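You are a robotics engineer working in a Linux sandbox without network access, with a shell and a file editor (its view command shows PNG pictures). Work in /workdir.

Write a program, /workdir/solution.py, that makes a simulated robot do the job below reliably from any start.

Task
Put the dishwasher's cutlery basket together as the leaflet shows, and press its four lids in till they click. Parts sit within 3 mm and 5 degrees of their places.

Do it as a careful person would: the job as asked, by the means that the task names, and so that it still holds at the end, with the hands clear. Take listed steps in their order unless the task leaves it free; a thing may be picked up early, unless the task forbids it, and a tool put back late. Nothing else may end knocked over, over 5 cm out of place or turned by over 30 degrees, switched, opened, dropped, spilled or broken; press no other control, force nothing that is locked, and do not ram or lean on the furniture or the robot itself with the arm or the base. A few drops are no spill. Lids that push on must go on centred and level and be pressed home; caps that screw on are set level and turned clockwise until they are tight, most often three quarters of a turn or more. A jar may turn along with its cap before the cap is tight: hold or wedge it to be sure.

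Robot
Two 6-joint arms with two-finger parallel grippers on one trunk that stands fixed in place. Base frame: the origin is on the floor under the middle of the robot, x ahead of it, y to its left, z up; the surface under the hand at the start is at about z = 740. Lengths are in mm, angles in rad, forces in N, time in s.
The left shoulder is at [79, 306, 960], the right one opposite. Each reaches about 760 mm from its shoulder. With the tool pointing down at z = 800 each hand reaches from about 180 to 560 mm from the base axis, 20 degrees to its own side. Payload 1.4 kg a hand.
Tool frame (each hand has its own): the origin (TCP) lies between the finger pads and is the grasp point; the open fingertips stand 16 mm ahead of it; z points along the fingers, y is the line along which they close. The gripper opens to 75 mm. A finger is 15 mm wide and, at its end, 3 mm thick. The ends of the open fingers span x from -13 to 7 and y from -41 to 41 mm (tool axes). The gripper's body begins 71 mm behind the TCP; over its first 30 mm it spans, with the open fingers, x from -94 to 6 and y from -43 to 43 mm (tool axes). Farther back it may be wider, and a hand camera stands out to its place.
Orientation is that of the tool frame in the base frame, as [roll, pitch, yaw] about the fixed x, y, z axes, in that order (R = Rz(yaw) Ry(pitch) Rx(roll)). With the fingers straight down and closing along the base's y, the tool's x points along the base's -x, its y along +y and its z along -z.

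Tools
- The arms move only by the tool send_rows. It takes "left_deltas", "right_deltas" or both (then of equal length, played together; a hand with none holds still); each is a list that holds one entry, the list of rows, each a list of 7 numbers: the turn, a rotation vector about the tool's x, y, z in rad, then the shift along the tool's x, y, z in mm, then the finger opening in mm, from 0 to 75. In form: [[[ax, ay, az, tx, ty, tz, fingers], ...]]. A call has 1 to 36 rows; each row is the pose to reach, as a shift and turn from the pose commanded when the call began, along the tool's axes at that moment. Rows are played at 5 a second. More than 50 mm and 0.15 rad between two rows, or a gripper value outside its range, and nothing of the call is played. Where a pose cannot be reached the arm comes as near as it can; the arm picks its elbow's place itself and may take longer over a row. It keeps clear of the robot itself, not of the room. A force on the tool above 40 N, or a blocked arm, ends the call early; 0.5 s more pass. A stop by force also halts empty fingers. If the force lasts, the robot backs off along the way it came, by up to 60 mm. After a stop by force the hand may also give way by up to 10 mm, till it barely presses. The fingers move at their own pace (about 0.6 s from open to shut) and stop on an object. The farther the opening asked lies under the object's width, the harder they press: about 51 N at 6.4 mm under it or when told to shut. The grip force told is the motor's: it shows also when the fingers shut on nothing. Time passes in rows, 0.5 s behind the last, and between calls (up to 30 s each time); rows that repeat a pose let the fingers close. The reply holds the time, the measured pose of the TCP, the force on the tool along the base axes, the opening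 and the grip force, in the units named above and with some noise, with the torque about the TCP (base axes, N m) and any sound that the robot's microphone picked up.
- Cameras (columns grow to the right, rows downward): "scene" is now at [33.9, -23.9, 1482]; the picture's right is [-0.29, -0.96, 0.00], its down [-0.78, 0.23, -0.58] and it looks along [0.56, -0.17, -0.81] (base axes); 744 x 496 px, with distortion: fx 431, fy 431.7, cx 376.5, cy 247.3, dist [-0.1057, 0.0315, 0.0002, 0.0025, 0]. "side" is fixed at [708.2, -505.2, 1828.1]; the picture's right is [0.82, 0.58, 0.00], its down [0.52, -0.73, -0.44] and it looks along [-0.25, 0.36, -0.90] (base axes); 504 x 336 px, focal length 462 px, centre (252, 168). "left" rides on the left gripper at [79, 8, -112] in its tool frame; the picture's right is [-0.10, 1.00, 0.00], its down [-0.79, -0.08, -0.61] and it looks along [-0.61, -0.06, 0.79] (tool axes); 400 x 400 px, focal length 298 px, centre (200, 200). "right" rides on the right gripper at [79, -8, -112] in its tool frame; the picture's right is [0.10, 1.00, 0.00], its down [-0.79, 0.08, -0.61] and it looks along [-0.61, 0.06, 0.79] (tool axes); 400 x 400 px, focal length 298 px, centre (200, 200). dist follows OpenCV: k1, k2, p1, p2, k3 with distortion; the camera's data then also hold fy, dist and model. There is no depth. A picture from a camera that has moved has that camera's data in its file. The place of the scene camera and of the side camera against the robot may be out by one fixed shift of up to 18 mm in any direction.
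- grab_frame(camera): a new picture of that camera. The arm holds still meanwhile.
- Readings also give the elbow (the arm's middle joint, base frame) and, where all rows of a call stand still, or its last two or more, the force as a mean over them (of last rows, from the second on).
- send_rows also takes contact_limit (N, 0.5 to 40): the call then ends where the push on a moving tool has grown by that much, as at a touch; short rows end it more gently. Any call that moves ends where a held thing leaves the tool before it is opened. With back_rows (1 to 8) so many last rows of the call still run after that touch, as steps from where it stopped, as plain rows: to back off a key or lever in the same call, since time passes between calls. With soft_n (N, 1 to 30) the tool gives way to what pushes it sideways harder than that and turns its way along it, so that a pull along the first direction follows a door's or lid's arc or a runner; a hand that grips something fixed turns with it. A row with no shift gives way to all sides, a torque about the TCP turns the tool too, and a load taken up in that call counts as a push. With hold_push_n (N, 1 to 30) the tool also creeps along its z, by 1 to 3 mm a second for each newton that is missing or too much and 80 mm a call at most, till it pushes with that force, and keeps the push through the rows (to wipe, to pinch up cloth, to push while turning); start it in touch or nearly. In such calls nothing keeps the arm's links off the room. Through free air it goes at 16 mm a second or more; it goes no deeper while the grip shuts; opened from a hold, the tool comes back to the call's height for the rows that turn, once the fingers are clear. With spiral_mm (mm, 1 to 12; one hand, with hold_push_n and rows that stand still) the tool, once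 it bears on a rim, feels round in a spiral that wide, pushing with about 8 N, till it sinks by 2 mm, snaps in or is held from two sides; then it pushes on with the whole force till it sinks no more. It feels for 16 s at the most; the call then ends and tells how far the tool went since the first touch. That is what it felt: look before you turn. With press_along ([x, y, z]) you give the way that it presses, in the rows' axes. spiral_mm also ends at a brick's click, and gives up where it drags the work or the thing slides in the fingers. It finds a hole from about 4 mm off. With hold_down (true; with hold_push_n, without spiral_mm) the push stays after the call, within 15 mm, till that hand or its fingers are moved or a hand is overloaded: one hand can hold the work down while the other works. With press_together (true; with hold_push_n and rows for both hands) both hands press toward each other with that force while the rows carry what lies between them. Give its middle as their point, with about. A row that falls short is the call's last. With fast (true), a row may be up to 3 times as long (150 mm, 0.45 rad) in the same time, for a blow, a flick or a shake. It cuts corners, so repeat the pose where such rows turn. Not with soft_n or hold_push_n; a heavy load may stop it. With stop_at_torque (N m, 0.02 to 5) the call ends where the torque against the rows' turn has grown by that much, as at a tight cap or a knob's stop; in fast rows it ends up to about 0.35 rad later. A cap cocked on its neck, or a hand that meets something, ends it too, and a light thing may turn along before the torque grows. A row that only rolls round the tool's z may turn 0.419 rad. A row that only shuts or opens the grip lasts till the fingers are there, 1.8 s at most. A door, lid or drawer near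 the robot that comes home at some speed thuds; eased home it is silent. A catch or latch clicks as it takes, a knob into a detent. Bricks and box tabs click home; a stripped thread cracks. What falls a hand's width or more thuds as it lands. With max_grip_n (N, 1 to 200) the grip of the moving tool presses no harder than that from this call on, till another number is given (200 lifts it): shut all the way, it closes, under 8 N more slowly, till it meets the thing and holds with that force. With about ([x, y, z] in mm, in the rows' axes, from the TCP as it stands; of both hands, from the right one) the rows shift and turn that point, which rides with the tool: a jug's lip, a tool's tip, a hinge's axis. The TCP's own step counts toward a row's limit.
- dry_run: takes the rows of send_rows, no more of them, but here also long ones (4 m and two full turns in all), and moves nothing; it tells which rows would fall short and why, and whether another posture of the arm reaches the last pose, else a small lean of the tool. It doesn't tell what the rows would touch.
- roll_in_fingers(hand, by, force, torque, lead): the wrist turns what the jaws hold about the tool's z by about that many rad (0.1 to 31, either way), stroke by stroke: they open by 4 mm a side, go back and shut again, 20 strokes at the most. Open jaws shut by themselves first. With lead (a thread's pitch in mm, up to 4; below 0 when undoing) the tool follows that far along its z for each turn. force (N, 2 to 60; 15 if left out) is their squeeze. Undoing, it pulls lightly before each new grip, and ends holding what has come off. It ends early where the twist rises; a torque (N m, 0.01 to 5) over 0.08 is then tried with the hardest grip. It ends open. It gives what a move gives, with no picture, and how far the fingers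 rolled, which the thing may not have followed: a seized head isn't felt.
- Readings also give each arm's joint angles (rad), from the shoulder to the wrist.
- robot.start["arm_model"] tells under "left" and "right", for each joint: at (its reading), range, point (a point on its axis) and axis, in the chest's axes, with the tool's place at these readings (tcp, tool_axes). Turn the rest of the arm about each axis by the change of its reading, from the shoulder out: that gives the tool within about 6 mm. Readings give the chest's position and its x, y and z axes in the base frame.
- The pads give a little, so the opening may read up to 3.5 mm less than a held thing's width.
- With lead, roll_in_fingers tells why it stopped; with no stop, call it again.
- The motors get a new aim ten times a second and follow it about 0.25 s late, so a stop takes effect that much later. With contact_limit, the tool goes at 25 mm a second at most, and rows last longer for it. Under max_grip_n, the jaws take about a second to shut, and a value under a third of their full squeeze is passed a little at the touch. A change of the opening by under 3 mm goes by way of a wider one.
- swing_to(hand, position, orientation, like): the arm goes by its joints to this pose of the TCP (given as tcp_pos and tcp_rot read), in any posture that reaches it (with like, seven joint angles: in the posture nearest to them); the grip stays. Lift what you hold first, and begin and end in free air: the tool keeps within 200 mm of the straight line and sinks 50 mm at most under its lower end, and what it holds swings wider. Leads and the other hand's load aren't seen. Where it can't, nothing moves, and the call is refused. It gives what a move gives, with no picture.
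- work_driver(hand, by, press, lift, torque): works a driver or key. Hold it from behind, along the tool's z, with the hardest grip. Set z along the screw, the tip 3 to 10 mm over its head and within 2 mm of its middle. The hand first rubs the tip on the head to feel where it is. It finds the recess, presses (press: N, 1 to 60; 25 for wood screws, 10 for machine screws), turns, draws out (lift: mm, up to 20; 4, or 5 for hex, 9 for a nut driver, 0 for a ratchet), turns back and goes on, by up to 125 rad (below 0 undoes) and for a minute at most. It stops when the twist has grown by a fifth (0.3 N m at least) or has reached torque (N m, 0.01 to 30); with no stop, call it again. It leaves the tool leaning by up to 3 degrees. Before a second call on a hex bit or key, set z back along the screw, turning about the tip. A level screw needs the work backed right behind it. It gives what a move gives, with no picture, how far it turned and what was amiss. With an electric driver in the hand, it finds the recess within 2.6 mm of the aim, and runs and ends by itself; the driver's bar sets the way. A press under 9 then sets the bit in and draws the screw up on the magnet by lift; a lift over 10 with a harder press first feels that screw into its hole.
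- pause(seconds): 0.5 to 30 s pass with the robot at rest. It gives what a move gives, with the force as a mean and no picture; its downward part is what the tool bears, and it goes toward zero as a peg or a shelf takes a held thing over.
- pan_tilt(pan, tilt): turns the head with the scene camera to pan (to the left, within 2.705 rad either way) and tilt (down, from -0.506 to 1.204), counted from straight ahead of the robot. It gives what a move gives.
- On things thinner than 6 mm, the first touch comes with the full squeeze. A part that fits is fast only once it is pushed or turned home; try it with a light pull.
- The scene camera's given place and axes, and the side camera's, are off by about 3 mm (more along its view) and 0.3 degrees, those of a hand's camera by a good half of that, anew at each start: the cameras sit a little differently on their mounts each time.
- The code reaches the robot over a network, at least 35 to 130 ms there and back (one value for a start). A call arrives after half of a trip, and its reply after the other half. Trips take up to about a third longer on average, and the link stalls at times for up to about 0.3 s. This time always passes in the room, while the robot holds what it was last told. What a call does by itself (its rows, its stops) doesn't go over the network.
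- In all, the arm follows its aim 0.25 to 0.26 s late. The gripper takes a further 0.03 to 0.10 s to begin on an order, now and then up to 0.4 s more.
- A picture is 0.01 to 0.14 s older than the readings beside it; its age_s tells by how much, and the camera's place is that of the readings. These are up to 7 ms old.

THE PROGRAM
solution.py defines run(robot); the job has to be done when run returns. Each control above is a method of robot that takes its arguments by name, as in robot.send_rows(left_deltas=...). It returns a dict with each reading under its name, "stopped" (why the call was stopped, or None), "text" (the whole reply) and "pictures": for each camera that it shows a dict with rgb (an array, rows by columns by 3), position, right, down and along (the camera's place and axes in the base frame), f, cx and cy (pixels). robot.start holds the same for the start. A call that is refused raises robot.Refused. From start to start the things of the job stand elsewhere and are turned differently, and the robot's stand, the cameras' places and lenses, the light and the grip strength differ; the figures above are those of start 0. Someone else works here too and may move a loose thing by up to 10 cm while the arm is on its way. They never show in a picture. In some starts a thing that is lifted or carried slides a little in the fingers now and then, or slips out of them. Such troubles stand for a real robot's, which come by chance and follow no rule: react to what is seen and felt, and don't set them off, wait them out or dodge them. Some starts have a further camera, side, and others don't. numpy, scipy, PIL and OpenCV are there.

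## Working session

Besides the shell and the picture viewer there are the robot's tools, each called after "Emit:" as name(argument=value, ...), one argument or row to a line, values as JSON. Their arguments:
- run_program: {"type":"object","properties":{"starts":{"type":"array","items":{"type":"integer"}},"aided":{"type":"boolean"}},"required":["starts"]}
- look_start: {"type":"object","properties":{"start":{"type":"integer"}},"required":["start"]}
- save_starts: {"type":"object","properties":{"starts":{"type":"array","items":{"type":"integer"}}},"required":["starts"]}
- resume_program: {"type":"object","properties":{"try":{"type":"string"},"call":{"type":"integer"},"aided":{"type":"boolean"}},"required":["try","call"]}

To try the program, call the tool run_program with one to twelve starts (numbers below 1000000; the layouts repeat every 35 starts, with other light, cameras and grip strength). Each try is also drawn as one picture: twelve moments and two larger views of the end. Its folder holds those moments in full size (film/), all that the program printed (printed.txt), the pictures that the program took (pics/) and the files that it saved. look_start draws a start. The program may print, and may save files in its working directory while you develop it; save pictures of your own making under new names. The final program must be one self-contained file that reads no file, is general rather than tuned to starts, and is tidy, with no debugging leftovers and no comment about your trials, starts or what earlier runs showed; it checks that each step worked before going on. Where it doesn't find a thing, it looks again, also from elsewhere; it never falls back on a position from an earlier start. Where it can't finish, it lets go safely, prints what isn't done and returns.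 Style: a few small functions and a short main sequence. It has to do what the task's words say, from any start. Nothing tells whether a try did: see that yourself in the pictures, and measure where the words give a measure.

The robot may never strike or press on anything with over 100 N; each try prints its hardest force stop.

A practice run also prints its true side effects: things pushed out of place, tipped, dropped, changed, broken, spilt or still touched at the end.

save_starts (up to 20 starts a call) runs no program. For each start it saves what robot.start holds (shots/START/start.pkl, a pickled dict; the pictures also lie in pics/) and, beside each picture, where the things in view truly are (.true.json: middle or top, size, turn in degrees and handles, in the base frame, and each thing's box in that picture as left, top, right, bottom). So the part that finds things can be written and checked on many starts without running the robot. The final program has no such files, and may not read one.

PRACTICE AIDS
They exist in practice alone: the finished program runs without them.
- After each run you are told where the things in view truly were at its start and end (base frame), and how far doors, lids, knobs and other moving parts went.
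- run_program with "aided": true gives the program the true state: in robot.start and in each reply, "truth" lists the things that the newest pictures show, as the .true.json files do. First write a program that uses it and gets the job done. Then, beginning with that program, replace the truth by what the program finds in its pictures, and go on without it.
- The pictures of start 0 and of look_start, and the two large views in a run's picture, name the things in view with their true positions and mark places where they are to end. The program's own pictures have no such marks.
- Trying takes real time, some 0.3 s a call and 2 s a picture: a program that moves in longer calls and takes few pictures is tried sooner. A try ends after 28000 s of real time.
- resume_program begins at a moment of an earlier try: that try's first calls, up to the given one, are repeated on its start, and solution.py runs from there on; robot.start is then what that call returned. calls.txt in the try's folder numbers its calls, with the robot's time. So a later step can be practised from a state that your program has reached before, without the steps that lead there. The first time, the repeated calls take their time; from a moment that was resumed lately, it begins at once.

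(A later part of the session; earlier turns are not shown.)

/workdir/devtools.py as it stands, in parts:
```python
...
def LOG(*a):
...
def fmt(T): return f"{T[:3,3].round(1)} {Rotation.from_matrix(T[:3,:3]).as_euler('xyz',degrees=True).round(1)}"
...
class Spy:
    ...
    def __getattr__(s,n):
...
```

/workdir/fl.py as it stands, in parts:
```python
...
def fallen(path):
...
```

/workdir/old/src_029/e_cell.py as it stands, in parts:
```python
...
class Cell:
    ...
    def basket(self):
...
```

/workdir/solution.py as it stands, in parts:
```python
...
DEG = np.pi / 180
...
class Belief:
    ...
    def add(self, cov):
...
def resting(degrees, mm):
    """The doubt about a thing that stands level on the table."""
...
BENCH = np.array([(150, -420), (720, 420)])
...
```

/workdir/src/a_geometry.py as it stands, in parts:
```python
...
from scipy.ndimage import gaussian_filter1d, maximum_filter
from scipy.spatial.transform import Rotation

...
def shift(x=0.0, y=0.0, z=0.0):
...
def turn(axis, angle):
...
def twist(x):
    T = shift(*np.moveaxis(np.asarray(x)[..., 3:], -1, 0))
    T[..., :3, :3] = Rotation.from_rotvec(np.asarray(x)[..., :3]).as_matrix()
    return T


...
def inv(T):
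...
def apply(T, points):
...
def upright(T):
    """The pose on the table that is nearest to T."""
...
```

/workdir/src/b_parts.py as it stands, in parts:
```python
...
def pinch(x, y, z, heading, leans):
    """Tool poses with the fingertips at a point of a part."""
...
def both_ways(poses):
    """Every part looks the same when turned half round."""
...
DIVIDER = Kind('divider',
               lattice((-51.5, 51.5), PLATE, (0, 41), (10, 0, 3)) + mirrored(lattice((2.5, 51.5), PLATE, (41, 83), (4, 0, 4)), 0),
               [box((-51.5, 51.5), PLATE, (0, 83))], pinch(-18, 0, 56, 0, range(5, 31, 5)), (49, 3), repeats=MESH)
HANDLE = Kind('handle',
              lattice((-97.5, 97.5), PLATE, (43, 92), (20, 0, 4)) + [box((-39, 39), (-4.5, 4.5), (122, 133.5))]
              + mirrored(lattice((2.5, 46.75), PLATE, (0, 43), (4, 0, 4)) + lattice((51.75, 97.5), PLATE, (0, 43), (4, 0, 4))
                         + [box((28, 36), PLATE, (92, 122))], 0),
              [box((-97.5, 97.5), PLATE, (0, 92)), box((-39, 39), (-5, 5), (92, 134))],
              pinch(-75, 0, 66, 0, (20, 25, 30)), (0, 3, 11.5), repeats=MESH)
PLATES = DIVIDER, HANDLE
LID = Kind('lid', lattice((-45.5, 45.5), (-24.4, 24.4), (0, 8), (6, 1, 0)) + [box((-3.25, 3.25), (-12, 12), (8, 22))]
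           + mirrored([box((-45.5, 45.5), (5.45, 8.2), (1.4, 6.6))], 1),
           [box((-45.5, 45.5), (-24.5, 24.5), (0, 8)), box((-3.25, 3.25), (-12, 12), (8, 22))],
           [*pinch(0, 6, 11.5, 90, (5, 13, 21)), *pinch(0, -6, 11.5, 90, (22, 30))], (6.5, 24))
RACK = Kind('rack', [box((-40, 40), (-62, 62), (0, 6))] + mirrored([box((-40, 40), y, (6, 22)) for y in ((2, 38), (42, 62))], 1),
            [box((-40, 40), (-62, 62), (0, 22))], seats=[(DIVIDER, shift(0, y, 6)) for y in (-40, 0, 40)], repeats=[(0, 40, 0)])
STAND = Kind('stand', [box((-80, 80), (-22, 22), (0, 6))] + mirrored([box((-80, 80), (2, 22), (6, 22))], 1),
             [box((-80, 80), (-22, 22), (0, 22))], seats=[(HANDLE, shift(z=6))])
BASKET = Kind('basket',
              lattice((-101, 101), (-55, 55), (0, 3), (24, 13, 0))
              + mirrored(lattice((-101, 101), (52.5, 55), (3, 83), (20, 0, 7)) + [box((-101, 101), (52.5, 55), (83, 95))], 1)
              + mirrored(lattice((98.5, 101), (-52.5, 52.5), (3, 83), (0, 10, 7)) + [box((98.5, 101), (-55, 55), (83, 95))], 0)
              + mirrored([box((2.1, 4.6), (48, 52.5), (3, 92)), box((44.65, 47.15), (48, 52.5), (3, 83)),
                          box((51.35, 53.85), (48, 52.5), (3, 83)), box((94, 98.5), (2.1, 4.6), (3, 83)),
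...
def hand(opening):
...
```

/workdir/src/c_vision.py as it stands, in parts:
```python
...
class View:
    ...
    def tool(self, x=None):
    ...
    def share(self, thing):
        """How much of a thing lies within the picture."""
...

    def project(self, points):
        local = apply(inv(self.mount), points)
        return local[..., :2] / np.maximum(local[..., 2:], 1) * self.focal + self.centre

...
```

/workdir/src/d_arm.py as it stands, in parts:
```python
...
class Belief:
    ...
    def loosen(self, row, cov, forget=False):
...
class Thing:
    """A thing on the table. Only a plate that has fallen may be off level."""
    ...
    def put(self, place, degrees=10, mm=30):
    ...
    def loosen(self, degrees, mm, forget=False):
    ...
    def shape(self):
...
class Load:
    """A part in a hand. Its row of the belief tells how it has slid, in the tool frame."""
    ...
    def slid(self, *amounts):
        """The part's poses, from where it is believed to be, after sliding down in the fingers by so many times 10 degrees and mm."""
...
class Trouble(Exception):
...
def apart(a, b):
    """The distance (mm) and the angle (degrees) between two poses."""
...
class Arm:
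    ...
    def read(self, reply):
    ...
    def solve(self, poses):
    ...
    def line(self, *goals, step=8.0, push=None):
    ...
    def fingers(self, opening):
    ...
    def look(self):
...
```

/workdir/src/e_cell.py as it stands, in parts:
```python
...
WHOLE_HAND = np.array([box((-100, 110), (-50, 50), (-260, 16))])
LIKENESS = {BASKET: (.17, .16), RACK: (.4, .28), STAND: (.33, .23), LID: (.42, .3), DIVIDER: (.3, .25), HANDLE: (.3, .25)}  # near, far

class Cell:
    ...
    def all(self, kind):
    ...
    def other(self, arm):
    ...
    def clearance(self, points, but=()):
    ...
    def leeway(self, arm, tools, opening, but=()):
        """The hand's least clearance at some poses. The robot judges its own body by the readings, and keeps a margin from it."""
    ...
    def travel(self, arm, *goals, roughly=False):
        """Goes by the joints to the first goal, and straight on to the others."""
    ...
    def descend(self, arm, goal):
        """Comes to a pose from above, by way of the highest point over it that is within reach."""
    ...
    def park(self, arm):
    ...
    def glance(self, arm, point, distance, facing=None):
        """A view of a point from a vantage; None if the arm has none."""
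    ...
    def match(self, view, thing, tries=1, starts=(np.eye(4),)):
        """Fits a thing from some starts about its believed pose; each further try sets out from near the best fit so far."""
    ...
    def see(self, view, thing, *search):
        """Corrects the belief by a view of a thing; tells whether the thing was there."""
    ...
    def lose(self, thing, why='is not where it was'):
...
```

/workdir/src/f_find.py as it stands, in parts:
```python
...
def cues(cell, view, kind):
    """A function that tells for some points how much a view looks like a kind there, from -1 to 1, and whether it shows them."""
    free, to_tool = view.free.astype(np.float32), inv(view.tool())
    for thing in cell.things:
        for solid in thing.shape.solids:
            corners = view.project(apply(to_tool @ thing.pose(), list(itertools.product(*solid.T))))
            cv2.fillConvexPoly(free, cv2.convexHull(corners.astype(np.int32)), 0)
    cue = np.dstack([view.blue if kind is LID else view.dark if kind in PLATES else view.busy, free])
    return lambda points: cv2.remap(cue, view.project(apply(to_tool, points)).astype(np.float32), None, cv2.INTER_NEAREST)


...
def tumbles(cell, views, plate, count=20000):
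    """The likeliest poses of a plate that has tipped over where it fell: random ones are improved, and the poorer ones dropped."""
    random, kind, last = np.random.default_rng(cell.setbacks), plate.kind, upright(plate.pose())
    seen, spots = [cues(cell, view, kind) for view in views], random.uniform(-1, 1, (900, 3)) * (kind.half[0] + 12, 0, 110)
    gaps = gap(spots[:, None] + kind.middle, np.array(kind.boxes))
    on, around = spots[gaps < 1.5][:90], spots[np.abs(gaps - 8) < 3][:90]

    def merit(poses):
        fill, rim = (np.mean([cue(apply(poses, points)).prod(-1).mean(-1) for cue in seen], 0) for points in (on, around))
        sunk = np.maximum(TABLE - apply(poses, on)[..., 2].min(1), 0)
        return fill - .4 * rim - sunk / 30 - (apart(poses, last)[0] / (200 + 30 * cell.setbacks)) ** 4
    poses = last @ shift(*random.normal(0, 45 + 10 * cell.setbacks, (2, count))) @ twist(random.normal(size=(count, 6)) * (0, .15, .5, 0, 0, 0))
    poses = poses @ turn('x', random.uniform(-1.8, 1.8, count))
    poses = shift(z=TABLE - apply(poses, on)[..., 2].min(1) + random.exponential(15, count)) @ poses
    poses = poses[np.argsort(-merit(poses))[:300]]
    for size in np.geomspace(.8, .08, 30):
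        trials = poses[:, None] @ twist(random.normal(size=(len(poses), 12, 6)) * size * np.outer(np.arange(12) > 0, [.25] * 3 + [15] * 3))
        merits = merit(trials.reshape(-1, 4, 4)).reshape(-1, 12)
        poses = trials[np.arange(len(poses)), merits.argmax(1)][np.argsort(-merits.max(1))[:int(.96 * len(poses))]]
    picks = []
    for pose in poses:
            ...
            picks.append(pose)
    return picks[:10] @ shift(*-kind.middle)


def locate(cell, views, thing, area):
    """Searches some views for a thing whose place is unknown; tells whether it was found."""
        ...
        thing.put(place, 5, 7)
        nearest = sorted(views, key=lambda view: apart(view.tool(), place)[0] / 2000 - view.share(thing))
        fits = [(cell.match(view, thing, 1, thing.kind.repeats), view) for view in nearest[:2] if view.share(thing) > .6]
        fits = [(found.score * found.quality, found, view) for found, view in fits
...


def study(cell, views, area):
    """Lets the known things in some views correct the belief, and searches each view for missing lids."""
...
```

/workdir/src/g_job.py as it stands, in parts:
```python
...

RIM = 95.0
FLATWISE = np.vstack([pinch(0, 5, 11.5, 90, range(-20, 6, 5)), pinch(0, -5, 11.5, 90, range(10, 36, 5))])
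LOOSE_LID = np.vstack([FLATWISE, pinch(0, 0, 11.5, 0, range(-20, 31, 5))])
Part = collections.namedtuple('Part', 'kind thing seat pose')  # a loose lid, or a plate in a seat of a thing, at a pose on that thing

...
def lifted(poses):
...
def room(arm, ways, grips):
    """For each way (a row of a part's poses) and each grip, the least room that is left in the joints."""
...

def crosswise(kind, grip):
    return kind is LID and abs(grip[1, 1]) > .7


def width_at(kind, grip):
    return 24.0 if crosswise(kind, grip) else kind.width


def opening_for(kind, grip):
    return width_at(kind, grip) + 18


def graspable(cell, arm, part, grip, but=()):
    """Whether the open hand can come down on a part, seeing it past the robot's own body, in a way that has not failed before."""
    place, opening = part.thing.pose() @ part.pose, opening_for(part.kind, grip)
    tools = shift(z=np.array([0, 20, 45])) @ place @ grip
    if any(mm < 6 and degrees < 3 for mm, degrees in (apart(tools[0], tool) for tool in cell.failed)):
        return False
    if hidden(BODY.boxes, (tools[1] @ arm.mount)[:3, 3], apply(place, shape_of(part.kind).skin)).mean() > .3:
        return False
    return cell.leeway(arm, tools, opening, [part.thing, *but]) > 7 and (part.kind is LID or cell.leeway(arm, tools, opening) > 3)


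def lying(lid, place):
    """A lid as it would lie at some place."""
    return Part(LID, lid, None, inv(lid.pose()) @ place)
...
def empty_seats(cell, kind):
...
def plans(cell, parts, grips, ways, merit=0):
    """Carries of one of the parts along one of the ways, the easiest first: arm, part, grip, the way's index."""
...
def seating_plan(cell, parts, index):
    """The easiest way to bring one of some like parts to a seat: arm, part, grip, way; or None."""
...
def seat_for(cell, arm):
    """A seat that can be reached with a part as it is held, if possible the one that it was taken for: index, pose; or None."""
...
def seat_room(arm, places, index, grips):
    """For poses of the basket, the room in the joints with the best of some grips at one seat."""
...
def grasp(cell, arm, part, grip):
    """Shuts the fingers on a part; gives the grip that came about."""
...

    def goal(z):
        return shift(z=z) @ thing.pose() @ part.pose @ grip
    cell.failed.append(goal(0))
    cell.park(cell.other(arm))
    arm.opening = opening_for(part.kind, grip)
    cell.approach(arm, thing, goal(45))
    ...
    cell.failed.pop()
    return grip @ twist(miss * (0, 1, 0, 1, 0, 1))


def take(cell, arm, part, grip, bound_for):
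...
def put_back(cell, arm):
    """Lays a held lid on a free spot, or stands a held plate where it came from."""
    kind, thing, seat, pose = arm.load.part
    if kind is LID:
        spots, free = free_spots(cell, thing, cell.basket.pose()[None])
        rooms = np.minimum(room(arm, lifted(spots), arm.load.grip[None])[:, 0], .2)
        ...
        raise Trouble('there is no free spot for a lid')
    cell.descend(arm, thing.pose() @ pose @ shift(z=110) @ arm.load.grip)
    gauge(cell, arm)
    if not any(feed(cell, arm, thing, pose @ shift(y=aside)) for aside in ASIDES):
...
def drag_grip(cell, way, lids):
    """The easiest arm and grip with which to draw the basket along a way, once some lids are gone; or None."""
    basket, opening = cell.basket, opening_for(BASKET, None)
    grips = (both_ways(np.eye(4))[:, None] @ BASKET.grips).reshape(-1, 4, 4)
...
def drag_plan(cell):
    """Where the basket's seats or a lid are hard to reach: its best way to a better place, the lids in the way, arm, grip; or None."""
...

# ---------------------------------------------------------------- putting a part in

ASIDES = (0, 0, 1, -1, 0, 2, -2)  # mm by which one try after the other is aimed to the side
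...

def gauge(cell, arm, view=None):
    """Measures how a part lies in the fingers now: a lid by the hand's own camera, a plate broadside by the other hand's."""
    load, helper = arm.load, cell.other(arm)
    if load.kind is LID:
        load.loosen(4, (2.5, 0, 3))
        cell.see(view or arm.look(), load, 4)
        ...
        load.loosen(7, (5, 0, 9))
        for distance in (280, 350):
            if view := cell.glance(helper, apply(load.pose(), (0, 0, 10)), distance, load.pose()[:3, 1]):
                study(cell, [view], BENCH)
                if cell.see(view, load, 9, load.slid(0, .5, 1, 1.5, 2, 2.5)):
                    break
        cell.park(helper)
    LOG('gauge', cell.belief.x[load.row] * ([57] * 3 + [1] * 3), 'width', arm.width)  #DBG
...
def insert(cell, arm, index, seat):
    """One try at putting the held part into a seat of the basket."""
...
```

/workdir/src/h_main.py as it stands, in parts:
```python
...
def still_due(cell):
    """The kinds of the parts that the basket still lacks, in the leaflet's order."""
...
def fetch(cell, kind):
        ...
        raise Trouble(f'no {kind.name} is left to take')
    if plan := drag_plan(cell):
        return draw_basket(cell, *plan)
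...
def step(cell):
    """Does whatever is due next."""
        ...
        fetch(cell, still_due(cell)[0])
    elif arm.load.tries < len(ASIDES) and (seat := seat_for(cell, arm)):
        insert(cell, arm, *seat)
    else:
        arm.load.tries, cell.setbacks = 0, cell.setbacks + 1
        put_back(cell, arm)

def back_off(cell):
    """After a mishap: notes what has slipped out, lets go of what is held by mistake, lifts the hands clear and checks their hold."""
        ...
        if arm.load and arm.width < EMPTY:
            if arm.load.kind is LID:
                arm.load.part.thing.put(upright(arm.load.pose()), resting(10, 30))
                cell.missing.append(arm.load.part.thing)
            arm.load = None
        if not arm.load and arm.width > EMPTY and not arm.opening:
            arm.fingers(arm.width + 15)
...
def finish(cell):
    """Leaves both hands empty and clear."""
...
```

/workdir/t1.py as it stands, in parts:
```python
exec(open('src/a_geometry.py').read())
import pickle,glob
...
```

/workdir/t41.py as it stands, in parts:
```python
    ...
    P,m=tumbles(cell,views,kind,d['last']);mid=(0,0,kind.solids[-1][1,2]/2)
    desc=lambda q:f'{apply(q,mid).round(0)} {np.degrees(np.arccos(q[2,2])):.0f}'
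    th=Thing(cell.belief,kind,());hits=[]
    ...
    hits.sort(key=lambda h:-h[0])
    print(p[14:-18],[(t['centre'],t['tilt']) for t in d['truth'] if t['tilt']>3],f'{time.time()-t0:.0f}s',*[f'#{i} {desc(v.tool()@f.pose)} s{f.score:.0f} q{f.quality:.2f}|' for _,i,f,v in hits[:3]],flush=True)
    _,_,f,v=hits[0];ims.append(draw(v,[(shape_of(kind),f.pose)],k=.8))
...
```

```bash
cd /workdir && cat > sub.py <<'E'
def sub(f,*pairs):
    s=open('/workdir/src/'+f).read()
    for a,b in pairs:
        assert s.count(a)>=1,(f,a)
        s=s.replace(a,b)
    open('/workdir/src/'+f,'w').write(s)
E
python3 - <<'E'
from sub import sub
sub('a_geometry.py',
("    T[..., :3, :3] = Rotation.from_rotvec(np.asarray(x)[..., :3]).as_matrix()\n","    T[..., :3, :3] = Rotation.from_rotvec(np.reshape(x, (-1, 6))[:, :3]).as_matrix().reshape(*T.shape[:-2], 3, 3)\n"),
("from scipy.spatial.transform","from scipy.spatial.distance import cdist\nfrom scipy.spatial.transform"))
sub('g_job.py',
('''Part = collections''','''FALLEN = {  # a plate that lies on its face is pinched between its slot and its edge, or by its bar
    DIVIDER: turn('x', np.pi / 2) @ np.vstack([pinch(x, 52, -1.5, way, range(-15, 61, 15)) for x in (-23, 23) for way in (-90, 90)]),
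    HANDLE: turn('x', np.pi / 2) @ np.vstack([pinch(0, 127.75, -4, way, range(-15, 31, 15)) for way in (0, 180)])}
Part = collections'''),
('''def crosswise(kind, grip):
    return kind is LID and abs(grip[1, 1]) > .7


def width_at(kind, grip):
    return 24.0 if crosswise(kind, grip) else kind.width


def opening_for(kind, grip):
    return width_at(kind, grip) + 18
''','''def width_at(kind, grip):
    return kind.widths[np.argmax(np.abs(grip[:3, 1]))]


def crosswise(kind, grip):
    """Whether a grip is one with which the part cannot be put in."""
    return width_at(kind, grip) != width_at(kind, kind.grips[0])


def face_on(kind, grip):
    return kind in PLATES and crosswise(kind, grip)


def opening_for(kind, grip):
    return width_at(kind, grip) + (6 if kind is DIVIDER and face_on(kind, grip) else 18)


def backed(kind, grip, mm):
    """A grip drawn back by so much: toward the part's top, or along the fingers from a plate's face."""
    return grip @ shift(z=-np.array(mm)) if face_on(kind, grip) else shift(z=np.array(mm)) @ grip
'''),
('''    tools = shift(z=np.array([0, 20, 45])) @ place @ grip
    if any(mm < 6 and degrees < 3 for mm, degrees in (apart(tools[0], tool) for tool in cell.failed)):''',
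'''    tools = place @ backed(part.kind, grip, [12 * face_on(part.kind, grip), 20, 45])
    if any(mm < 6 and degrees < 3 for mm, degrees in (apart(place @ grip, tool) for tool in cell.failed)):'''),
("(part.kind is LID or cell.leeway(arm, tools, opening) > 3)","(part.thing.kind in (LID, *PLATES) or cell.leeway(arm, tools, opening) > 3)"),
("        return shift(z=z) @ thing.pose() @ part.pose @ grip\n","        return thing.pose() @ part.pose @ backed(part.kind, grip, z)\n"),
('''    cell.park(cell.other(arm))
    arm.opening = opening_for''','''    if not cell.other(arm).load:
        cell.park(cell.other(arm))
    arm.opening = opening_for'''),
("    return grip @ twist(miss * (0, 1, 0, 1, 0, 1))\n","    return grip @ twist(miss * (0, 1, 0, 1, 0, 1))\n"),
("opening_for(BASKET, None)","opening_for(BASKET, BASKET.grips[0])"),
('''    """Lays a held lid on a free spot, or stands a held plate where it came from."""
    kind, thing, seat, pose = arm.load.part
    if kind is LID:
''','''    """Lays a held lid on a free spot, or stands a held plate in an empty slot of its stand."""
    kind, thing = arm.load.part[:2]
    if kind is LID:
'''),
('''    cell.descend(arm, thing.pose() @ pose @ shift(z=110) @ arm.load.grip)
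''','''    slots = [(t, i, way) for t in cell.all(RACK if kind is DIVIDER else STAND) for i in set(range(len(t.kind.seats))) - t.filled
             for way in both_ways(t.kind.seats[i][1])]
    if not slots or face_on(kind, arm.load.grip):
        raise Trouble(f'there is no slot for the {kind.name}')
    thing, seat, pose = max(slots, key=lambda slot: arm.solve(slot[0].pose() @ slot[2] @ arm.load.grip)[1])
    cell.descend(arm, thing.pose() @ pose @ shift(z=110) @ arm.load.grip)
'''),
('''# ---------------------------------------------------------------- putting a part in
''','''# ---------------------------------------------------------------- getting back a plate that has slipped out

def meeting(cell, giver, kind, hold):
    """Where in the air the other hand can best take a plate over, fit to put it in: the plate's pose, its way round, grip; or None."""
    taker, random, best = cell.other(giver), np.random.default_rng(cell.setbacks), (-np.inf, None)
    x, y, z, heading, *tilt = random.uniform((330, -120, 930, 0, -1, -.4), (480, 120, 1030, 2 * np.pi, 1, .4), (9000, 6)).T
    places = shift(x, y, z) @ turn('z', heading) @ turn('x', tilt[0]) @ turn('y', tilt[1])
    places = places[giver.solve(places @ hold)[1] > .1]
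    places = places[cell.clearance(apply(places @ hold, hand(75.0)[::5])) > 30]
    for way, grip in itertools.product(both_ways(np.eye(4)), np.vstack([kind.grips, shift(x=-10) @ kind.grips])):
        between_hands = cdist(apply(hold, hand(width_at(kind, hold))), apply(way @ grip, hand(opening_for(kind, grip)))).min()
        at_seat = max(seat_room(taker, cell.basket.pose(), index, grip[None]) for index in empty_seats(cell, kind))
        rooms = np.minimum(giver.solve(places @ hold)[1], room(taker, lifted(places @ way), grip[None])[:, 0])
        merit = np.where(rooms > .1, np.minimum(rooms, .3) + places[:, 2, 2] / 2, -np.inf) + min(at_seat, .15) + min(between_hands, 20) / 50
        if between_hands > 6 and at_seat > .02 and merit.max(initial=-np.inf) > best[0]:
            best = merit.max(), (places[merit.argmax()], way, grip)
    return best[1]


def pick_up(cell, plate, index):
    """Takes a fallen plate by its upper edge if that stands free, or else by its face."""
    kind, parts = plate.kind, [Part(plate.kind, plate, None, way) for way in both_ways(np.eye(4))]
    aloft = shift(z=100) @ both_ways(plate.pose())[:, None]
    by_face = (plan for plan in plans(cell, parts, FALLEN[kind], aloft) if meeting(cell, plan[0], kind, plan[2]))
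    if not (plan := seating_plan(cell, parts, index) or next(by_face, None)):
        cell.failed.clear()
        cell.lose(plate, 'cannot be picked up')
    plate.loosen(2, 3)
    if not inspect(cell, plan[0], plate, plate.kind.middle, 3, kind.repeats):
        cell.lose(plate)
    take(cell, *plan[:3], index)


def hand_over(cell, giver):
    """Passes a plate that is held by its face to the other hand."""
    load, taker = giver.load, cell.other(giver)
    load.loosen(7, 4)
    cell.see(giver.look(), load, 3, load.kind.repeats)
    if not (plan := meeting(cell, giver, load.kind, load.grip)):
        raise Trouble(f'the {load.kind.name} cannot be handed over')
    place, way, grip = plan
    LOG('meeting', fmt(place), fmt(place @ load.grip), fmt(place @ way @ grip))  #DBG
    cell.travel(giver, place @ load.grip)
    inspect(cell, taker, load, load.kind.middle, 6)
    taker.load, giver.load = Load(taker, load.part, grasp(cell, taker, Part(load.kind, load, None, way), grip), load.bound_for), None
    giver.fingers(opening_for(load.kind, load.grip))
    giver.line(giver.pose() @ shift(z=-50))
    cell.park(giver)


# ---------------------------------------------------------------- putting a part in
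'''),
('''def gauge(cell, arm, view=None):''','''def inspect(cell, arm, plate, point, *search):
    """Looks at a point of a plate broadside; tells whether the plate was seen."""
    for distance in (280, 350):
        if view := cell.glance(arm, apply(plate.pose(), point), distance, plate.pose()[:3, 1]):
            study(cell, [view], BENCH)
            if cell.see(view, plate, *search):
                return True
    return False


def gauge(cell, arm, view=None):'''),
('''    if load.kind is LID:
        load.loosen(4''','''    if load.kind is LID or face_on(load.kind, load.grip):
        load.loosen(4'''),
('''        for distance in (280, 350):
            if view := cell.glance(helper, apply(load.pose(), (0, 0, 10)), distance, load.pose()[:3, 1]):
                study(cell, [view], BENCH)
                if cell.see(view, load, 9, load.slid(0, .5, 1, 1.5, 2, 2.5)):
                    break
''','''        inspect(cell, helper, load, (0, 0, 10), 9, load.slid(0, .5, 1, 1.5, 2, 2.5))
'''),
('''    load.loosen(7, 4)
    cell.see(giver.look(), load, 3, load.kind.repeats)
''','''    gauge(cell, giver)
'''))
sub('h_main.py',
('''    if plan := drag_plan(cell):''','''    if kind in PLATES and cell.all(kind):
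        return pick_up(cell, cell.all(kind)[0], empty_seats(cell, kind)[0])
    if plan := drag_plan(cell):'''),
('''    elif arm.load.tries <''','''    elif face_on(arm.load.kind, arm.load.grip):
        hand_over(cell, arm)
    elif arm.load.tries <'''),
('''            if arm.load.kind is LID:
                arm.load.part.thing.put(upright(arm.load.pose()), resting(10, 30))
                cell.missing.append(arm.load.part.thing)
            arm.load = None
''','''            cell.missing.append(Thing(cell.belief, arm.load.kind))
            cell.missing[-1].put(arm.load.pose())
            arm.load = None
'''))
E
cat > t42.py <<'E'
from fl import *
for p in sorted(glob.glob(f'runs/{sys.argv[2] if sys.argv[2:] else "036"}_*/fallen_{sys.argv[1]}*.pkl')):
    cell,views,kind,d=fallen(p);t0=time.time();mid=(0,0,kind.solids[-1][1,2]/2)
    desc=lambda q:f'{apply(q,mid).round(0)} {np.degrees(np.arccos(q[2,2])):.0f}'
    th=Thing(cell.belief,kind);th.put(d['last']);cell.missing.append(th)
    ok=locate(cell,views,th,None)
    print(p[14:-18],[(t['centre'],t['tilt']) for t in d['truth'] if t['tilt']>3],f'{time.time()-t0:.0f}s',ok and desc(th.pose()),end=' ')
    if ok:
        parts=[Part(kind,th,None,w) for w in both_ways(np.eye(4))];t0=time.time()
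        sp=[i for i in empty_seats(cell,kind) if seating_plan(cell,parts,i)]
        pl=list(plans(cell,parts,FALLEN[kind],shift(z=100)@both_ways(th.pose())[:,None]))
        m=next(((x,m) for x in pl if (m:=meeting(cell,x[0],kind,x[2]))),None)
        print('direct',sp,'face',len(pl),m and (m[0][0].name,fmt(th.pose()@m[0][1].pose@m[0][2]),'meet',fmt(m[1][0]),m[1][2][0,3].round()),f'{time.time()-t0:.0f}s',end='')
    print(flush=True)
E
(python3 t42.py handle > v/h.txt 2>&1 & python3 t42.py divider > v/d.txt 2>&1; wait); cat v/h.txt v/d.txt | tr -s ' '
```

```text
1 [([450.0, -254.0, 757.0], 101)] 9s [ 449. -254. 759.] 101 direct [] face 0 None 0s
1015 [([485.0, -249.0, 801.0], 55)] 14s [ 482. -252. 800.] 54 direct [] face 3 None 0s
1021 [([417.0, -139.0, 791.0], 41)] 13s [ 415. -141. 789.] 42 direct [3] face 5 ('right', '[ 434.7 -115.3 842.1] [130.7 -9.7 160.7]', 'meet', '[363.7 111.8 939.2] [ 2.2 -3.7 -42.8]', np.float64(-82.0)) 0s
14 [([316.0, -177.0, 755.0], 81)] 10s False 
24 [([468.0, -133.0, 761.0], 96)] 10s False 
27 [([453.0, -344.0, 783.0], 76)] 11s [ 435. -345. 783.] 75 direct [3] face 3 None 0s
68 [] 8s [ 417. -164. 804.] 1 direct [3] face 0 None 0s
8 [([513.0, -283.0, 780.0], 75)] 10s [ 507. -286. 782.] 76 direct [3] face 3 ('right', '[ 502. -341.7 807.4] [-165.3 15.1 -177.2]', 'meet', '[363.7 111.8 939.2] [ 2.2 -3.7 -42.8]', np.float64(-82.0)) 0s
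1/ [([341.0, 4.0, 741.0], 90)] 9s [339. 7. 739.] 89 direct [] face 1 ('left', '[319.1 22.4 753.1] [178.1 0.9 28.7]', 'meet', '[388.2 -52.6 957.3] [ -1. 3.9 -129.2]', np.float64(-25.0)) 0s
1015/ [([497.0, 205.0, 749.0], 90)] 6s [498. 206. 748.] 90 direct [] face 13 ('left', '[472.6 210.6 761.9] [179.2 -0.1 103. ]', 'meet', '[ 387. -100.9 936.3] [-21.9 10.9 151.2]', np.float64(-33.0)) 0s
1021/ [] 10s False 
14/ [([507.0, 229.0, 796.0], 31)] 10s False 
24/ [([548.0, 160.0, 796.0], 31)] 10s False 
27/ [([556.0, 29.0, 746.0], 90)] 6s [542. 25. 747.] 90 direct [] face 0 None 0s
68/ [] 7s False 
8/ [([486.0, 169.0, 796.0], 31)] 11s [484. 164. 797.] 30 direct [] face 4 ('left', '[498.8 183.2 813.5] [-179.3 59.5 125.6]', 'meet', '[357.8 8.5 946.7] [-26. 14.5 145.1]', np.float64(-32.0)) 0s
```

```bash
cd /workdir && python3 - <<'E'
from sub import sub
sub('f_find.py',
("        for solid in thing.shape.solids:\n","        for solid in thing.shape.solids[int(kind in PLATES and thing.kind in (RACK, STAND)):]:\n"),
("apart(view.tool(), place)[0] / 2000 - view.share(thing))","apart(view.tool(), place)[0] / 2000 - view.share(thing) * view.broadside(thing))"),
("cell.match(view, thing, 1, thing.kind.repeats), view) for view in nearest[:2] if view.share(thing) > .6]","cell.match(view, thing, 1 + 3 * (thing.kind in PLATES), thing.kind.repeats), view) for view in nearest[:2] if view.share(thing) > .6]"))
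sub('c_vision.py',
('''    def project(self''','''    def broadside(self, thing):
        """How squarely a plate faces the camera, from 0 to 1."""
        eye = (inv(thing.pose()) @ self.tool() @ self.mount)[:3, 3]
        return abs(eye[1]) / np.linalg.norm(eye) if thing.kind in PLATES else 1.0

    def project(self'''))
sub('g_job.py',("between_hands > 6 and at_seat > .02 and","between_hands > 6 and (at_seat > .02 or face_on(kind, hold)) and"),
("+ min(at_seat, .15) +","+ 2 * np.clip(at_seat, 0, .15) +"))
E
cat >> t42.py <<'E'
    if ok and not m:
        for arm in cell.arms:
            for part in parts:
                place=th.pose()@part.pose;r=room(arm,lifted(place),FALLEN[kind])
                if (r>.03).any(): print('   ',arm.name,[(i,round(r[i],2),round(cell.leeway(arm,place@backed(kind,g,[12,20,45]),opening_for(kind,g),[th]))) for i,g in enumerate(FALLEN[kind]) if r[i]>.03])
E
(python3 t42.py handle > v/h.txt 2>&1 & python3 t42.py divider > v/d.txt 2>&1; wait); cat v/h.txt v/d.txt | tr -s ' ' | sed 's/np.float64//g'
```

```text
1 [([450.0, -254.0, 757.0], 101)] 12s [ 451. -253. 759.] 101 direct [] face 0 None 0s
 right [(1, (0.42), 0), (2, (0.8), 0), (3, (0.98), 0)]
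1015 [([485.0, -249.0, 801.0], 55)] 21s [ 482. -252. 801.] 54 direct [] face 3 ('right', '[ 458. -214.8 844.1] [ 139.8 24.7 -176.3]', 'meet', '[459.2 88.3 959. ] [ 0.6 -0.4 -13.8]', (-83.0)) 0s
1021 [([417.0, -139.0, 791.0], 41)] 17s [ 416. -138. 789.] 41 direct [3] face 5 ('right', '[ 436. -112.8 841.8] [130.2 -9.9 160.7]', 'meet', '[363.7 111.8 939.2] [ 2.2 -3.7 -42.8]', (-82.0)) 0s
14 [([316.0, -177.0, 755.0], 81)] 15s False 
24 [([468.0, -133.0, 761.0], 96)] 9s False 
27 [([453.0, -344.0, 783.0], 76)] 9s [ 436. -345. 783.] 75 direct [3] face 3 ('right', '[ 413.9 -396.4 810.6] [-164.6 5.4 159.7]', 'meet', '[459.2 88.3 959. ] [ 0.6 -0.4 -13.8]', (-93.0)) 0s
68 [] 8s [ 417. -164. 804.] 1 direct [3] face 0 None 0s
 left [(0, (0.09), 0), (1, (0.18), 0), (2, (0.17), 0), (4, (0.13), 0), (5, (0.4), 0), (6, (0.32), 0), (7, (0.18), 0)]
8 [([513.0, -283.0, 780.0], 75)] 7s [ 505. -288. 780.] 74 direct [3] face 3 ('right', '[ 499.4 -343.6 807.9] [-163.4 15. -177.3]', 'meet', '[459.2 88.3 959. ] [ 0.6 -0.4 -13.8]', (-93.0)) 0s
1/ [([341.0, 4.0, 741.0], 90)] 14s [338. 5. 741.] 90 direct [] face 5 ('left', '[314.4 17.6 755.3] [ 178.7 14.6 -151.1]', 'meet', '[ 403. 11.3 1005.7] [-17.2 16.7 160.9]', (-26.0)) 0s
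1015/ [([497.0, 205.0, 749.0], 90)] 7s [497. 206. 748.] 90 direct [] face 13 ('left', '[472.5 210.5 762.1] [179. -0.3 103. ]', 'meet', '[ 387. -100.9 936.3] [-21.9 10.9 151.2]', (-33.0)) 0s
1021/ [] 7s False 
14/ [([507.0, 229.0, 796.0], 31)] 13s [501. 237. 796.] 29 direct [] face 1 None 0s
 left [(2, (0.05), 0), (3, (0.27), 0), (4, (0.4), 9), (5, (0.49), 6), (15, (0.08), 0), (16, (0.24), 9), (17, (0.34), 6)]
 left [(5, (0.16), 0), (17, (0.32), 0)]
 right [(8, (0.12), 0), (9, (0.21), 0), (10, (0.06), 0)]
24/ [([548.0, 160.0, 796.0], 31)] 11s False 
27/ [([556.0, 29.0, 746.0], 90)] 7s [542. 25. 746.] 90 direct [] face 0 None 0s
 left [(11, (0.06), 0), (22, (0.19), 0), (23, (0.39), 0)]
 right [(5, (0.19), 0), (15, (0.04), 10), (16, (0.3), 0), (17, (0.51), 0)]
68/ [] 7s [310. 176. 765.] 71 direct [] face 0 None 0s
 left [(0, (0.81), 0), (1, (0.7), 0), (2, (0.64), 0), (3, (0.48), 0), (4, (0.26), 3), (6, (0.47), 5), (7, (0.27), 0), (8, (0.04), 0), (12, (0.76), 0), (13, (0.8), 0), (14, (0.64), 0), (15, (0.48), 0), (16, (0.3), 3), (17, (0.08), 0), (18, (0.48), 5), (19, (0.3), 0), (20, (0.1), 0)]
 right [(8, (0.32), 0), (9, (0.71), 0), (10, (0.71), 0), (11, (0.19), 0), (20, (0.25), 0), (21, (0.65), 0), (22, (0.76), 0), (23, (0.25), 0)]
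8/ [([486.0, 169.0, 796.0], 31)] 9s [484. 164. 796.] 31 direct [] face 4 ('left', '[499.3 183.2 812.5] [-179.2 59.3 125.6]', 'meet', '[357.8 8.5 946.7] [-26. 14.5 145.1]', (-32.0)) 0s
```

```bash
cd /workdir && python3 - <<'E'
from sub import sub
sub('f_find.py',
("    return picks[:10] @ shift(*-kind.middle)\n",
 "    slots = [t.pose() @ seat for t in cell.things for i, (k, seat) in enumerate(t.kind.seats) if k is kind and i not in t.filled]\n    return [*picks[:10] @ shift(*-kind.middle), *slots]\n"))
sub('e_cell.py',("DIVIDER: (.3, .25), HANDLE: (.3, .25)","DIVIDER: (.3, .22), HANDLE: (.3, .22)"))
sub('g_job.py',
('''    kind, parts = plate.kind, [Part(plate.kind, plate, None, way) for way in both_ways(np.eye(4))]
''','''    kind, bar = plate.kind, shift(z=BAR)
    twists = bar @ turn('x', np.array([0, -15, 15] if kind is HANDLE else [0]) * DEG) @ inv(bar)  # the shutting fingers twist a handle into line
    parts = [Part(kind, plate, None, way) for way in both_ways(twists)]
'''),
("plans(cell, parts, FALLEN[kind], aloft) if","plans(cell, parts, FALLEN[kind], aloft, -np.arange(len(parts))[:, None] // 2 * .1) if"),
("    if not (plan := seating_plan(cell, parts, index) or next(by_face, None)):","    if not (plan := plate.pose()[2, 2] > .55 and seating_plan(cell, parts[:2], index) or next(by_face, None)):"),
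("-np.arange(len(parts))[:, None] // 2 * .1","-.15 * (np.arange(len(parts))[:, None] > 1)"),
("RIM = 95.0","RIM, BAR = 95.0, 127.75"),("pinch(0, 127.75,","pinch(0, BAR,"))
sub('h_main.py',
('''    elif face_on(arm.load.kind, arm.load.grip):
        hand_over(cell, arm)
    elif arm.load.tries < len(ASIDES) and (seat := seat_for(cell, arm)):
        insert(cell, arm, *seat)
''','''    elif arm.load.tries < len(ASIDES) and (seat := seat_for(cell, arm)):
        insert(cell, arm, *seat)
    elif arm.load.kind in PLATES and not arm.load.tries and meeting(cell, arm, arm.load.kind, arm.load.grip):
        hand_over(cell, arm)
'''))
E
cat > exp9.py <<'E'


DROP=dict(kinds=(DIVIDER,HANDLE),upto=4)
def dump(cell,views,name,extra):
    pickle.dump(dict(x=cell.belief.x,cov=cell.belief.cov,mounts=[a.mount for a in cell.arms],qs=[a.q for a in cell.arms],area=cell.area,
        things=[(t.kind.name,t.filled,t.origin,t.row) for t in cell.things],
        views=[dict(rgb=v.rgb,f=v.focal,cx=v.centre[0]+.5,cy=v.centre[1]+.5,q=v.q,arm=v.arm.name) for v in views],**extra),open(name+'.pkl','wb'))
def run(robot):
    spy=Spy(robot);cell=Cell(spy);out=[];G=globals()
    rng=np.random.default_rng(int(abs(robot.start['left_tcp_pos'][0]*1000+robot.start['right_tcp_pos'][1]*77)))
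    plan={DIVIDER:rng.integers(3),HANDLE:0};armed=[None];_take,_locate,_due=take,locate,still_due;given_up=set();dumps=collections.Counter()
    def take2(cell,arm,part,grip,b):
        if part.kind in DROP['kinds'] and part.seat is not None:
            if plan[part.kind]==0: armed[0]=[arm,int(rng.random()>.35),rng.uniform(.25,1)]
            plan[part.kind]-=1
        _take(cell,arm,part,grip,b)
    def locate2(cell,views,thing,area):
        if thing.kind in PLATES:
            t=[t for t in spy.grab_frame(camera='scene').get('truth',[]) if 'basket '+thing.kind.name in t['name']]
            if not dumps[thing.kind]: out.append(str([(x['centre'],x['tilt']) for x in t if x['tilt']>3]))
            if dumps[thing.kind]<3: dump(cell,views,f'fallen_{thing.kind.name}{dumps[thing.kind]}',dict(last=thing.pose(),truth=t,kind=thing.kind.name))
            dumps[thing.kind]+=1
        return _locate(cell,views,thing,area)
    send=spy.__getattr__('send_rows')
    def send2(**k):
        if armed[0] and armed[0][0].load:
            arm,skip,frac=armed[0];armed[0][1]-=1
            if not skip:
                armed[0]=None;key=arm.name+'_deltas';rows=k[key][0];rows=rows[:max(int(len(rows)*frac),3)]
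                for r in rows[-2:]: r[6]=8.
                send(**{key:[rows]});r=send(**{key:[[[0.]*7]*3]});r['stopped']='staged';LOG('DROP',skip,frac);return r
        return send(**k)
    spy.send_rows=send2
    G['take'],G['locate']=take2,locate2
    G['still_due']=lambda cell:[k for k in _due(cell) if k not in given_up and (k is not LID or DROP['upto']>4)]
    try:
        for _ in range(100):
            if not still_due(cell): break
            kind=still_due(cell)[0]
            if cell.setbacks>5:
                out.append(f'GAVE UP {kind.name}');finish(cell);given_up.add(kind);cell.setbacks=0;cell.failed.clear();armed[0]=None
                cell.missing=[t for t in cell.missing if t.kind not in PLATES];continue
            try:
                before=len(cell.basket.filled);held=[a.load for a in cell.arms];step(cell)
                if len(cell.basket.filled)>before: out.append('+'+kind.name[0])
                elif kind in PLATES and dumps[kind] and held!=[a.load for a in cell.arms]: out+=[a.name[0].upper()+('face' if face_on(kind,a.load.grip) else '') for a in cell.arms if a.load]
            except (Trouble,robot.Refused) as t:
                out.append('<'+re.sub('the |divider |handle ','',str(t))+'>');LOG('TROUBLE',t);cell.setbacks+=1
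                with contextlib.suppress(Trouble): back_off(cell)
        finish(cell)
    except Exception as e:
        out.append(repr(e));LOG(traceback.format_exc())
    LOG('RESULT',' '.join(out))
E
cp solution.py old/solution_keep_039.py; ./build.sh devtools.py exp9.py; sed -i 's/sp=\[i for i in empty_seats(cell,kind) if/sp=[i for i in empty_seats(cell,kind) if th.pose()[2,2]>.55 and/' t42.py; python3 - <<'E'
from fl import *
cell,views,kind,d=fallen('runs/036_start1/fallen_handle.pkl')
th=Thing(cell.belief,kind);th.put(d['last']);cell.missing.append(th);print(locate(cell,views,th,None))
core.inspect=lambda *a:True;core.take=lambda cell,arm,part,grip,i:print(arm.name,fmt(th.pose()@part.pose@grip))
pick_up(cell,th,3)
E
```

```text
True
right [ 450.4 -194.7  759.3] [ 175.6    0.6 -179.6]
```

Emit:
run_program(
  starts=[0,2,3,4],
  aided=true,
)

```text
start 0: the program ran to its end; ended at 616 s after 260 calls; force stops 0; side effects: none; picture: runs/040_start0/film.png
truly, at the start (base frame, mm): dishwasher cutlery basket middle [560.0, -107.0, 787.0], turned -95.0 degrees; basket divider middle [535.0, 136.0, 787.0], turned 9.0 degrees; basket divider middle [542.0, 97.0, 787.0], turned 9.0 degrees; basket divider middle [548.0, 57.0, 787.0], turned 9.0 degrees; basket handle middle [528.0, -315.0, 813.0], turned 27.0 degrees; slotted basket lid middle [314.0, 127.0, 751.0], turned -176.0 degrees; slotted basket lid middle [417.0, -120.0, 751.0], turned -117.0 degrees; slotted basket lid middle [350.0, -226.0, 751.0], turned 9.0 degrees; slotted basket lid middle [372.0, -321.0, 751.0], turned 4.0 degrees; gear cover middle [328.0, 451.0, 752.0], turned -90.0 degrees; toothed window arm middle [324.0, 280.0, 746.0], turned -88.0 degrees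; bronze foot bearing middle [425.0, 406.0, 746.0], turned -90.0 degrees; thumb nut middle [425.0, 466.0, 747.0], turned -90.0 degrees; toothed window arm middle [408.0, 280.0, 746.0], turned -93.0 degrees; handle stand middle [528.0, -315.0, 751.0], turned 27.0 degrees; spacer ring middle [500.0, 261.0, 744.0], turned -90.0 degrees
truly, at the end (base frame, mm): dishwasher cutlery basket middle [430.0, -83.0, 787.0], turned -105.0 degrees; basket divider middle [535.0, 137.0, 787.0], turned 9.0 degrees; basket divider middle [541.0, 97.0, 787.0], turned 9.0 degrees; basket divider middle [552.0, 35.0, 794.0], turned 6.0 degrees; basket handle middle [430.0, -83.0, 811.0], turned 75.0 degrees; slotted basket lid middle [314.0, 127.0, 751.0], turned -176.0 degrees; slotted basket lid middle [295.0, -41.0, 751.0], turned -90.0 degrees; slotted basket lid middle [350.0, -226.0, 751.0], turned 9.0 degrees; slotted basket lid middle [372.0, -321.0, 751.0], turned 4.0 degrees; gear cover middle [328.0, 451.0, 752.0], turned -90.0 degrees; toothed window arm middle [324.0, 280.0, 746.0], turned -88.0 degrees; bronze foot bearing middle [425.0, 406.0, 746.0], turned -90.0 degrees; thumb nut middle [425.0, 466.0, 747.0], turned -90.0 degrees; toothed window arm middle [408.0, 280.0, 746.0], turned -93.0 degrees; gear top plate middle [328.0, 651.0, 748.0], turned -92.0 degrees; spacer ring middle [500.0, 261.0, 744.0], turned -90.0 degrees

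start 2: the program ran to its end; ended at 1145 s after 408 calls; force stops 0; side effects: none; picture: runs/040_start2/film.png
truly, at the start (base frame, mm): dishwasher cutlery basket middle [498.0, 5.0, 787.0], turned -64.0 degrees; basket divider middle [488.0, 287.0, 787.0], turned -16.0 degrees; basket divider middle [476.0, 249.0, 787.0], turned -16.0 degrees; basket divider middle [465.0, 211.0, 787.0], turned -16.0 degrees; basket handle middle [498.0, -187.0, 813.0], turned 2.0 degrees; slotted basket lid middle [297.0, 210.0, 751.0], turned 18.0 degrees; slotted basket lid middle [269.0, 108.0, 751.0], turned -80.0 degrees; slotted basket lid middle [328.0, -8.0, 751.0], turned 136.0 degrees; slotted basket lid middle [342.0, -132.0, 751.0], turned -100.0 degrees; divider stand middle [476.0, 249.0, 751.0], turned -16.0 degrees; spacer ring middle [450.0, 353.0, 744.0], turned -90.0 degrees; handle stand middle [498.0, -187.0, 751.0], turned 2.0 degrees; track shoe middle [510.0, 353.0, 746.0], turned -90.0 degrees; spacer ring middle [450.0, 411.0, 744.0], turned -90.0 degrees; toothed window arm middle [274.0, 430.0, 746.0], turned -88.0 degrees; toothed window arm middle [358.0, 430.0, 746.0], turned -93.0 degrees
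truly, at the end (base frame, mm): dishwasher cutlery basket middle [482.0, -1.0, 787.0], turned -92.0 degrees; basket divider middle [488.0, 287.0, 787.0], turned -17.0 degrees; basket divider middle [481.0, 8.0, 745.0], turned -101.0 degrees; basket divider middle [480.0, -50.0, 785.0], turned -2.0 degrees; basket handle middle [481.0, -1.0, 814.0], turned 88.0 degrees; slotted basket lid middle [297.0, 210.0, 751.0], turned 18.0 degrees; slotted basket lid middle [269.0, 108.0, 751.0], turned -80.0 degrees; slotted basket lid middle [328.0, -8.0, 751.0], turned 136.0 degrees; slotted basket lid middle [342.0, -132.0, 751.0], turned -100.0 degrees; toothed window arm middle [274.0, 430.0, 746.0], turned -88.0 degrees; toothed window arm middle [358.0, 430.0, 746.0], turned -93.0 degrees; bamboo linen tray middle [450.0, -405.0, 762.0], turned -90.0 degrees; spacer ring middle [450.0, 411.0, 744.0], turned -90.0 degrees; gear cover middle [278.0, 601.0, 752.0], turned -90.0 degrees; spacer ring middle [450.0, 353.0, 744.0], turned -90.0 degrees; thumb nut middle [375.0, 616.0, 747.0], turned -90.0 degrees

start 3: the program ran to its end; ended at 472 s after 238 calls; force stops 0; side effects: none; picture: runs/040_start3/film.png
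truly, at the start (base frame, mm): dishwasher cutlery basket middle [560.0, -35.0, 787.0], turned -89.0 degrees; basket divider middle [541.0, 187.0, 787.0], turned 0.0 degrees; basket divider middle [541.0, 147.0, 787.0], turned 0.0 degrees; basket divider middle [542.0, 107.0, 787.0], turned 0.0 degrees; basket handle middle [545.0, -310.0, 813.0], turned -6.0 degrees; slotted basket lid middle [397.0, 180.0, 751.0], turned 28.0 degrees; slotted basket lid middle [300.0, 26.0, 751.0], turned -88.0 degrees; slotted basket lid middle [423.0, -98.0, 751.0], turned -92.0 degrees; slotted basket lid middle [323.0, -163.0, 751.0], turned -75.0 degrees; gear cover middle [328.0, 501.0, 752.0], turned -90.0 degrees; toothed window arm middle [324.0, 330.0, 746.0], turned -88.0 degrees; bronze foot bearing middle [425.0, 456.0, 746.0], turned -90.0 degrees; toothed window arm middle [408.0, 330.0, 746.0], turned -93.0 degrees; thumb nut middle [425.0, 516.0, 747.0], turned -90.0 degrees; spacer ring middle [500.0, 311.0, 744.0], turned -90.0 degrees; gear top plate middle [328.0, 701.0, 748.0], turned -92.0 degrees
truly, at the end (base frame, mm): dishwasher cutlery basket middle [454.0, -61.0, 787.0], turned -104.0 degrees; basket divider middle [567.0, 145.0, 763.0], turned 3.0 degrees; basket divider middle [454.0, -61.0, 785.0], turned -14.0 degrees; basket divider middle [442.0, -109.0, 785.0], turned -13.0 degrees; basket handle middle [545.0, -310.0, 813.0], turned -6.0 degrees; slotted basket lid middle [397.0, 180.0, 751.0], turned 28.0 degrees; slotted basket lid middle [300.0, 26.0, 751.0], turned -88.0 degrees; slotted basket lid middle [398.0, -264.0, 751.0], turned -119.0 degrees; slotted basket lid middle [323.0, -163.0, 751.0], turned -75.0 degrees; toothed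 window arm middle [324.0, 330.0, 746.0], turned -88.0 degrees; gear cover middle [328.0, 501.0, 752.0], turned -90.0 degrees; toothed window arm middle [408.0, 330.0, 746.0], turned -93.0 degrees; thumb nut middle [425.0, 516.0, 747.0], turned -90.0 degrees; bamboo linen tray middle [500.0, -505.0, 762.0], turned -90.0 degrees; spacer ring middle [500.0, 311.0, 744.0], turned -90.0 degrees; handle stand middle [545.0, -310.0, 751.0], turned -6.0 degrees

start 4: the program ran to its end; ended at 1031 s after 378 calls; force stops 0; side effects: none; picture: runs/040_start4/film.png
truly, at the start (base frame, mm): dishwasher cutlery basket middle [530.0, -61.0, 787.0], turned -89.0 degrees; basket divider middle [512.0, 177.0, 787.0], turned 17.0 degrees; basket divider middle [523.0, 139.0, 787.0], turned 17.0 degrees; basket divider middle [535.0, 101.0, 787.0], turned 17.0 degrees; basket handle middle [561.0, -246.0, 813.0], turned -4.0 degrees; slotted basket lid middle [339.0, 183.0, 751.0], turned 123.0 degrees; slotted basket lid middle [379.0, 33.0, 751.0], turned -54.0 degrees; slotted basket lid middle [345.0, -148.0, 751.0], turned 136.0 degrees; slotted basket lid middle [353.0, -267.0, 751.0], turned 38.0 degrees; gear cover middle [328.0, 501.0, 752.0], turned -90.0 degrees; toothed window arm middle [324.0, 330.0, 746.0], turned -88.0 degrees; bronze foot bearing middle [425.0, 456.0, 746.0], turned -90.0 degrees; toothed window arm middle [408.0, 330.0, 746.0], turned -93.0 degrees; thumb nut middle [425.0, 516.0, 747.0], turned -90.0 degrees; spacer ring middle [500.0, 311.0, 744.0], turned -90.0 degrees; handle stand middle [561.0, -246.0, 751.0], turned -4.0 degrees
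truly, at the end (base frame, mm): dishwasher cutlery basket middle [442.0, -61.0, 787.0], turned -107.0 degrees; basket divider middle [452.0, -10.0, 848.0], turned -17.0 degrees; basket divider middle [442.0, -61.0, 785.0], turned -17.0 degrees; basket divider middle [428.0, -108.0, 785.0], turned -17.0 degrees; basket handle middle [561.0, -246.0, 813.0], turned -4.0 degrees; slotted basket lid middle [339.0, 183.0, 751.0], turned 123.0 degrees; slotted basket lid middle [326.0, 39.0, 751.0], turned -90.0 degrees; slotted basket lid middle [322.0, -73.0, 751.0], turned 90.0 degrees; slotted basket lid middle [353.0, -267.0, 751.0], turned 38.0 degrees; toothed window arm middle [324.0, 330.0, 746.0], turned -88.0 degrees; gear cover middle [328.0, 501.0, 752.0], turned -90.0 degrees; toothed window arm middle [408.0, 330.0, 746.0], turned -93.0 degrees; bronze foot bearing middle [425.0, 456.0, 746.0], turned -90.0 degrees; thumb nut middle [425.0, 516.0, 747.0], turned -90.0 degrees; bamboo linen tray middle [500.0, -505.0, 762.0], turned -90.0 degrees; spacer ring middle [500.0, 311.0, 744.0], turned -90.0 degrees
```

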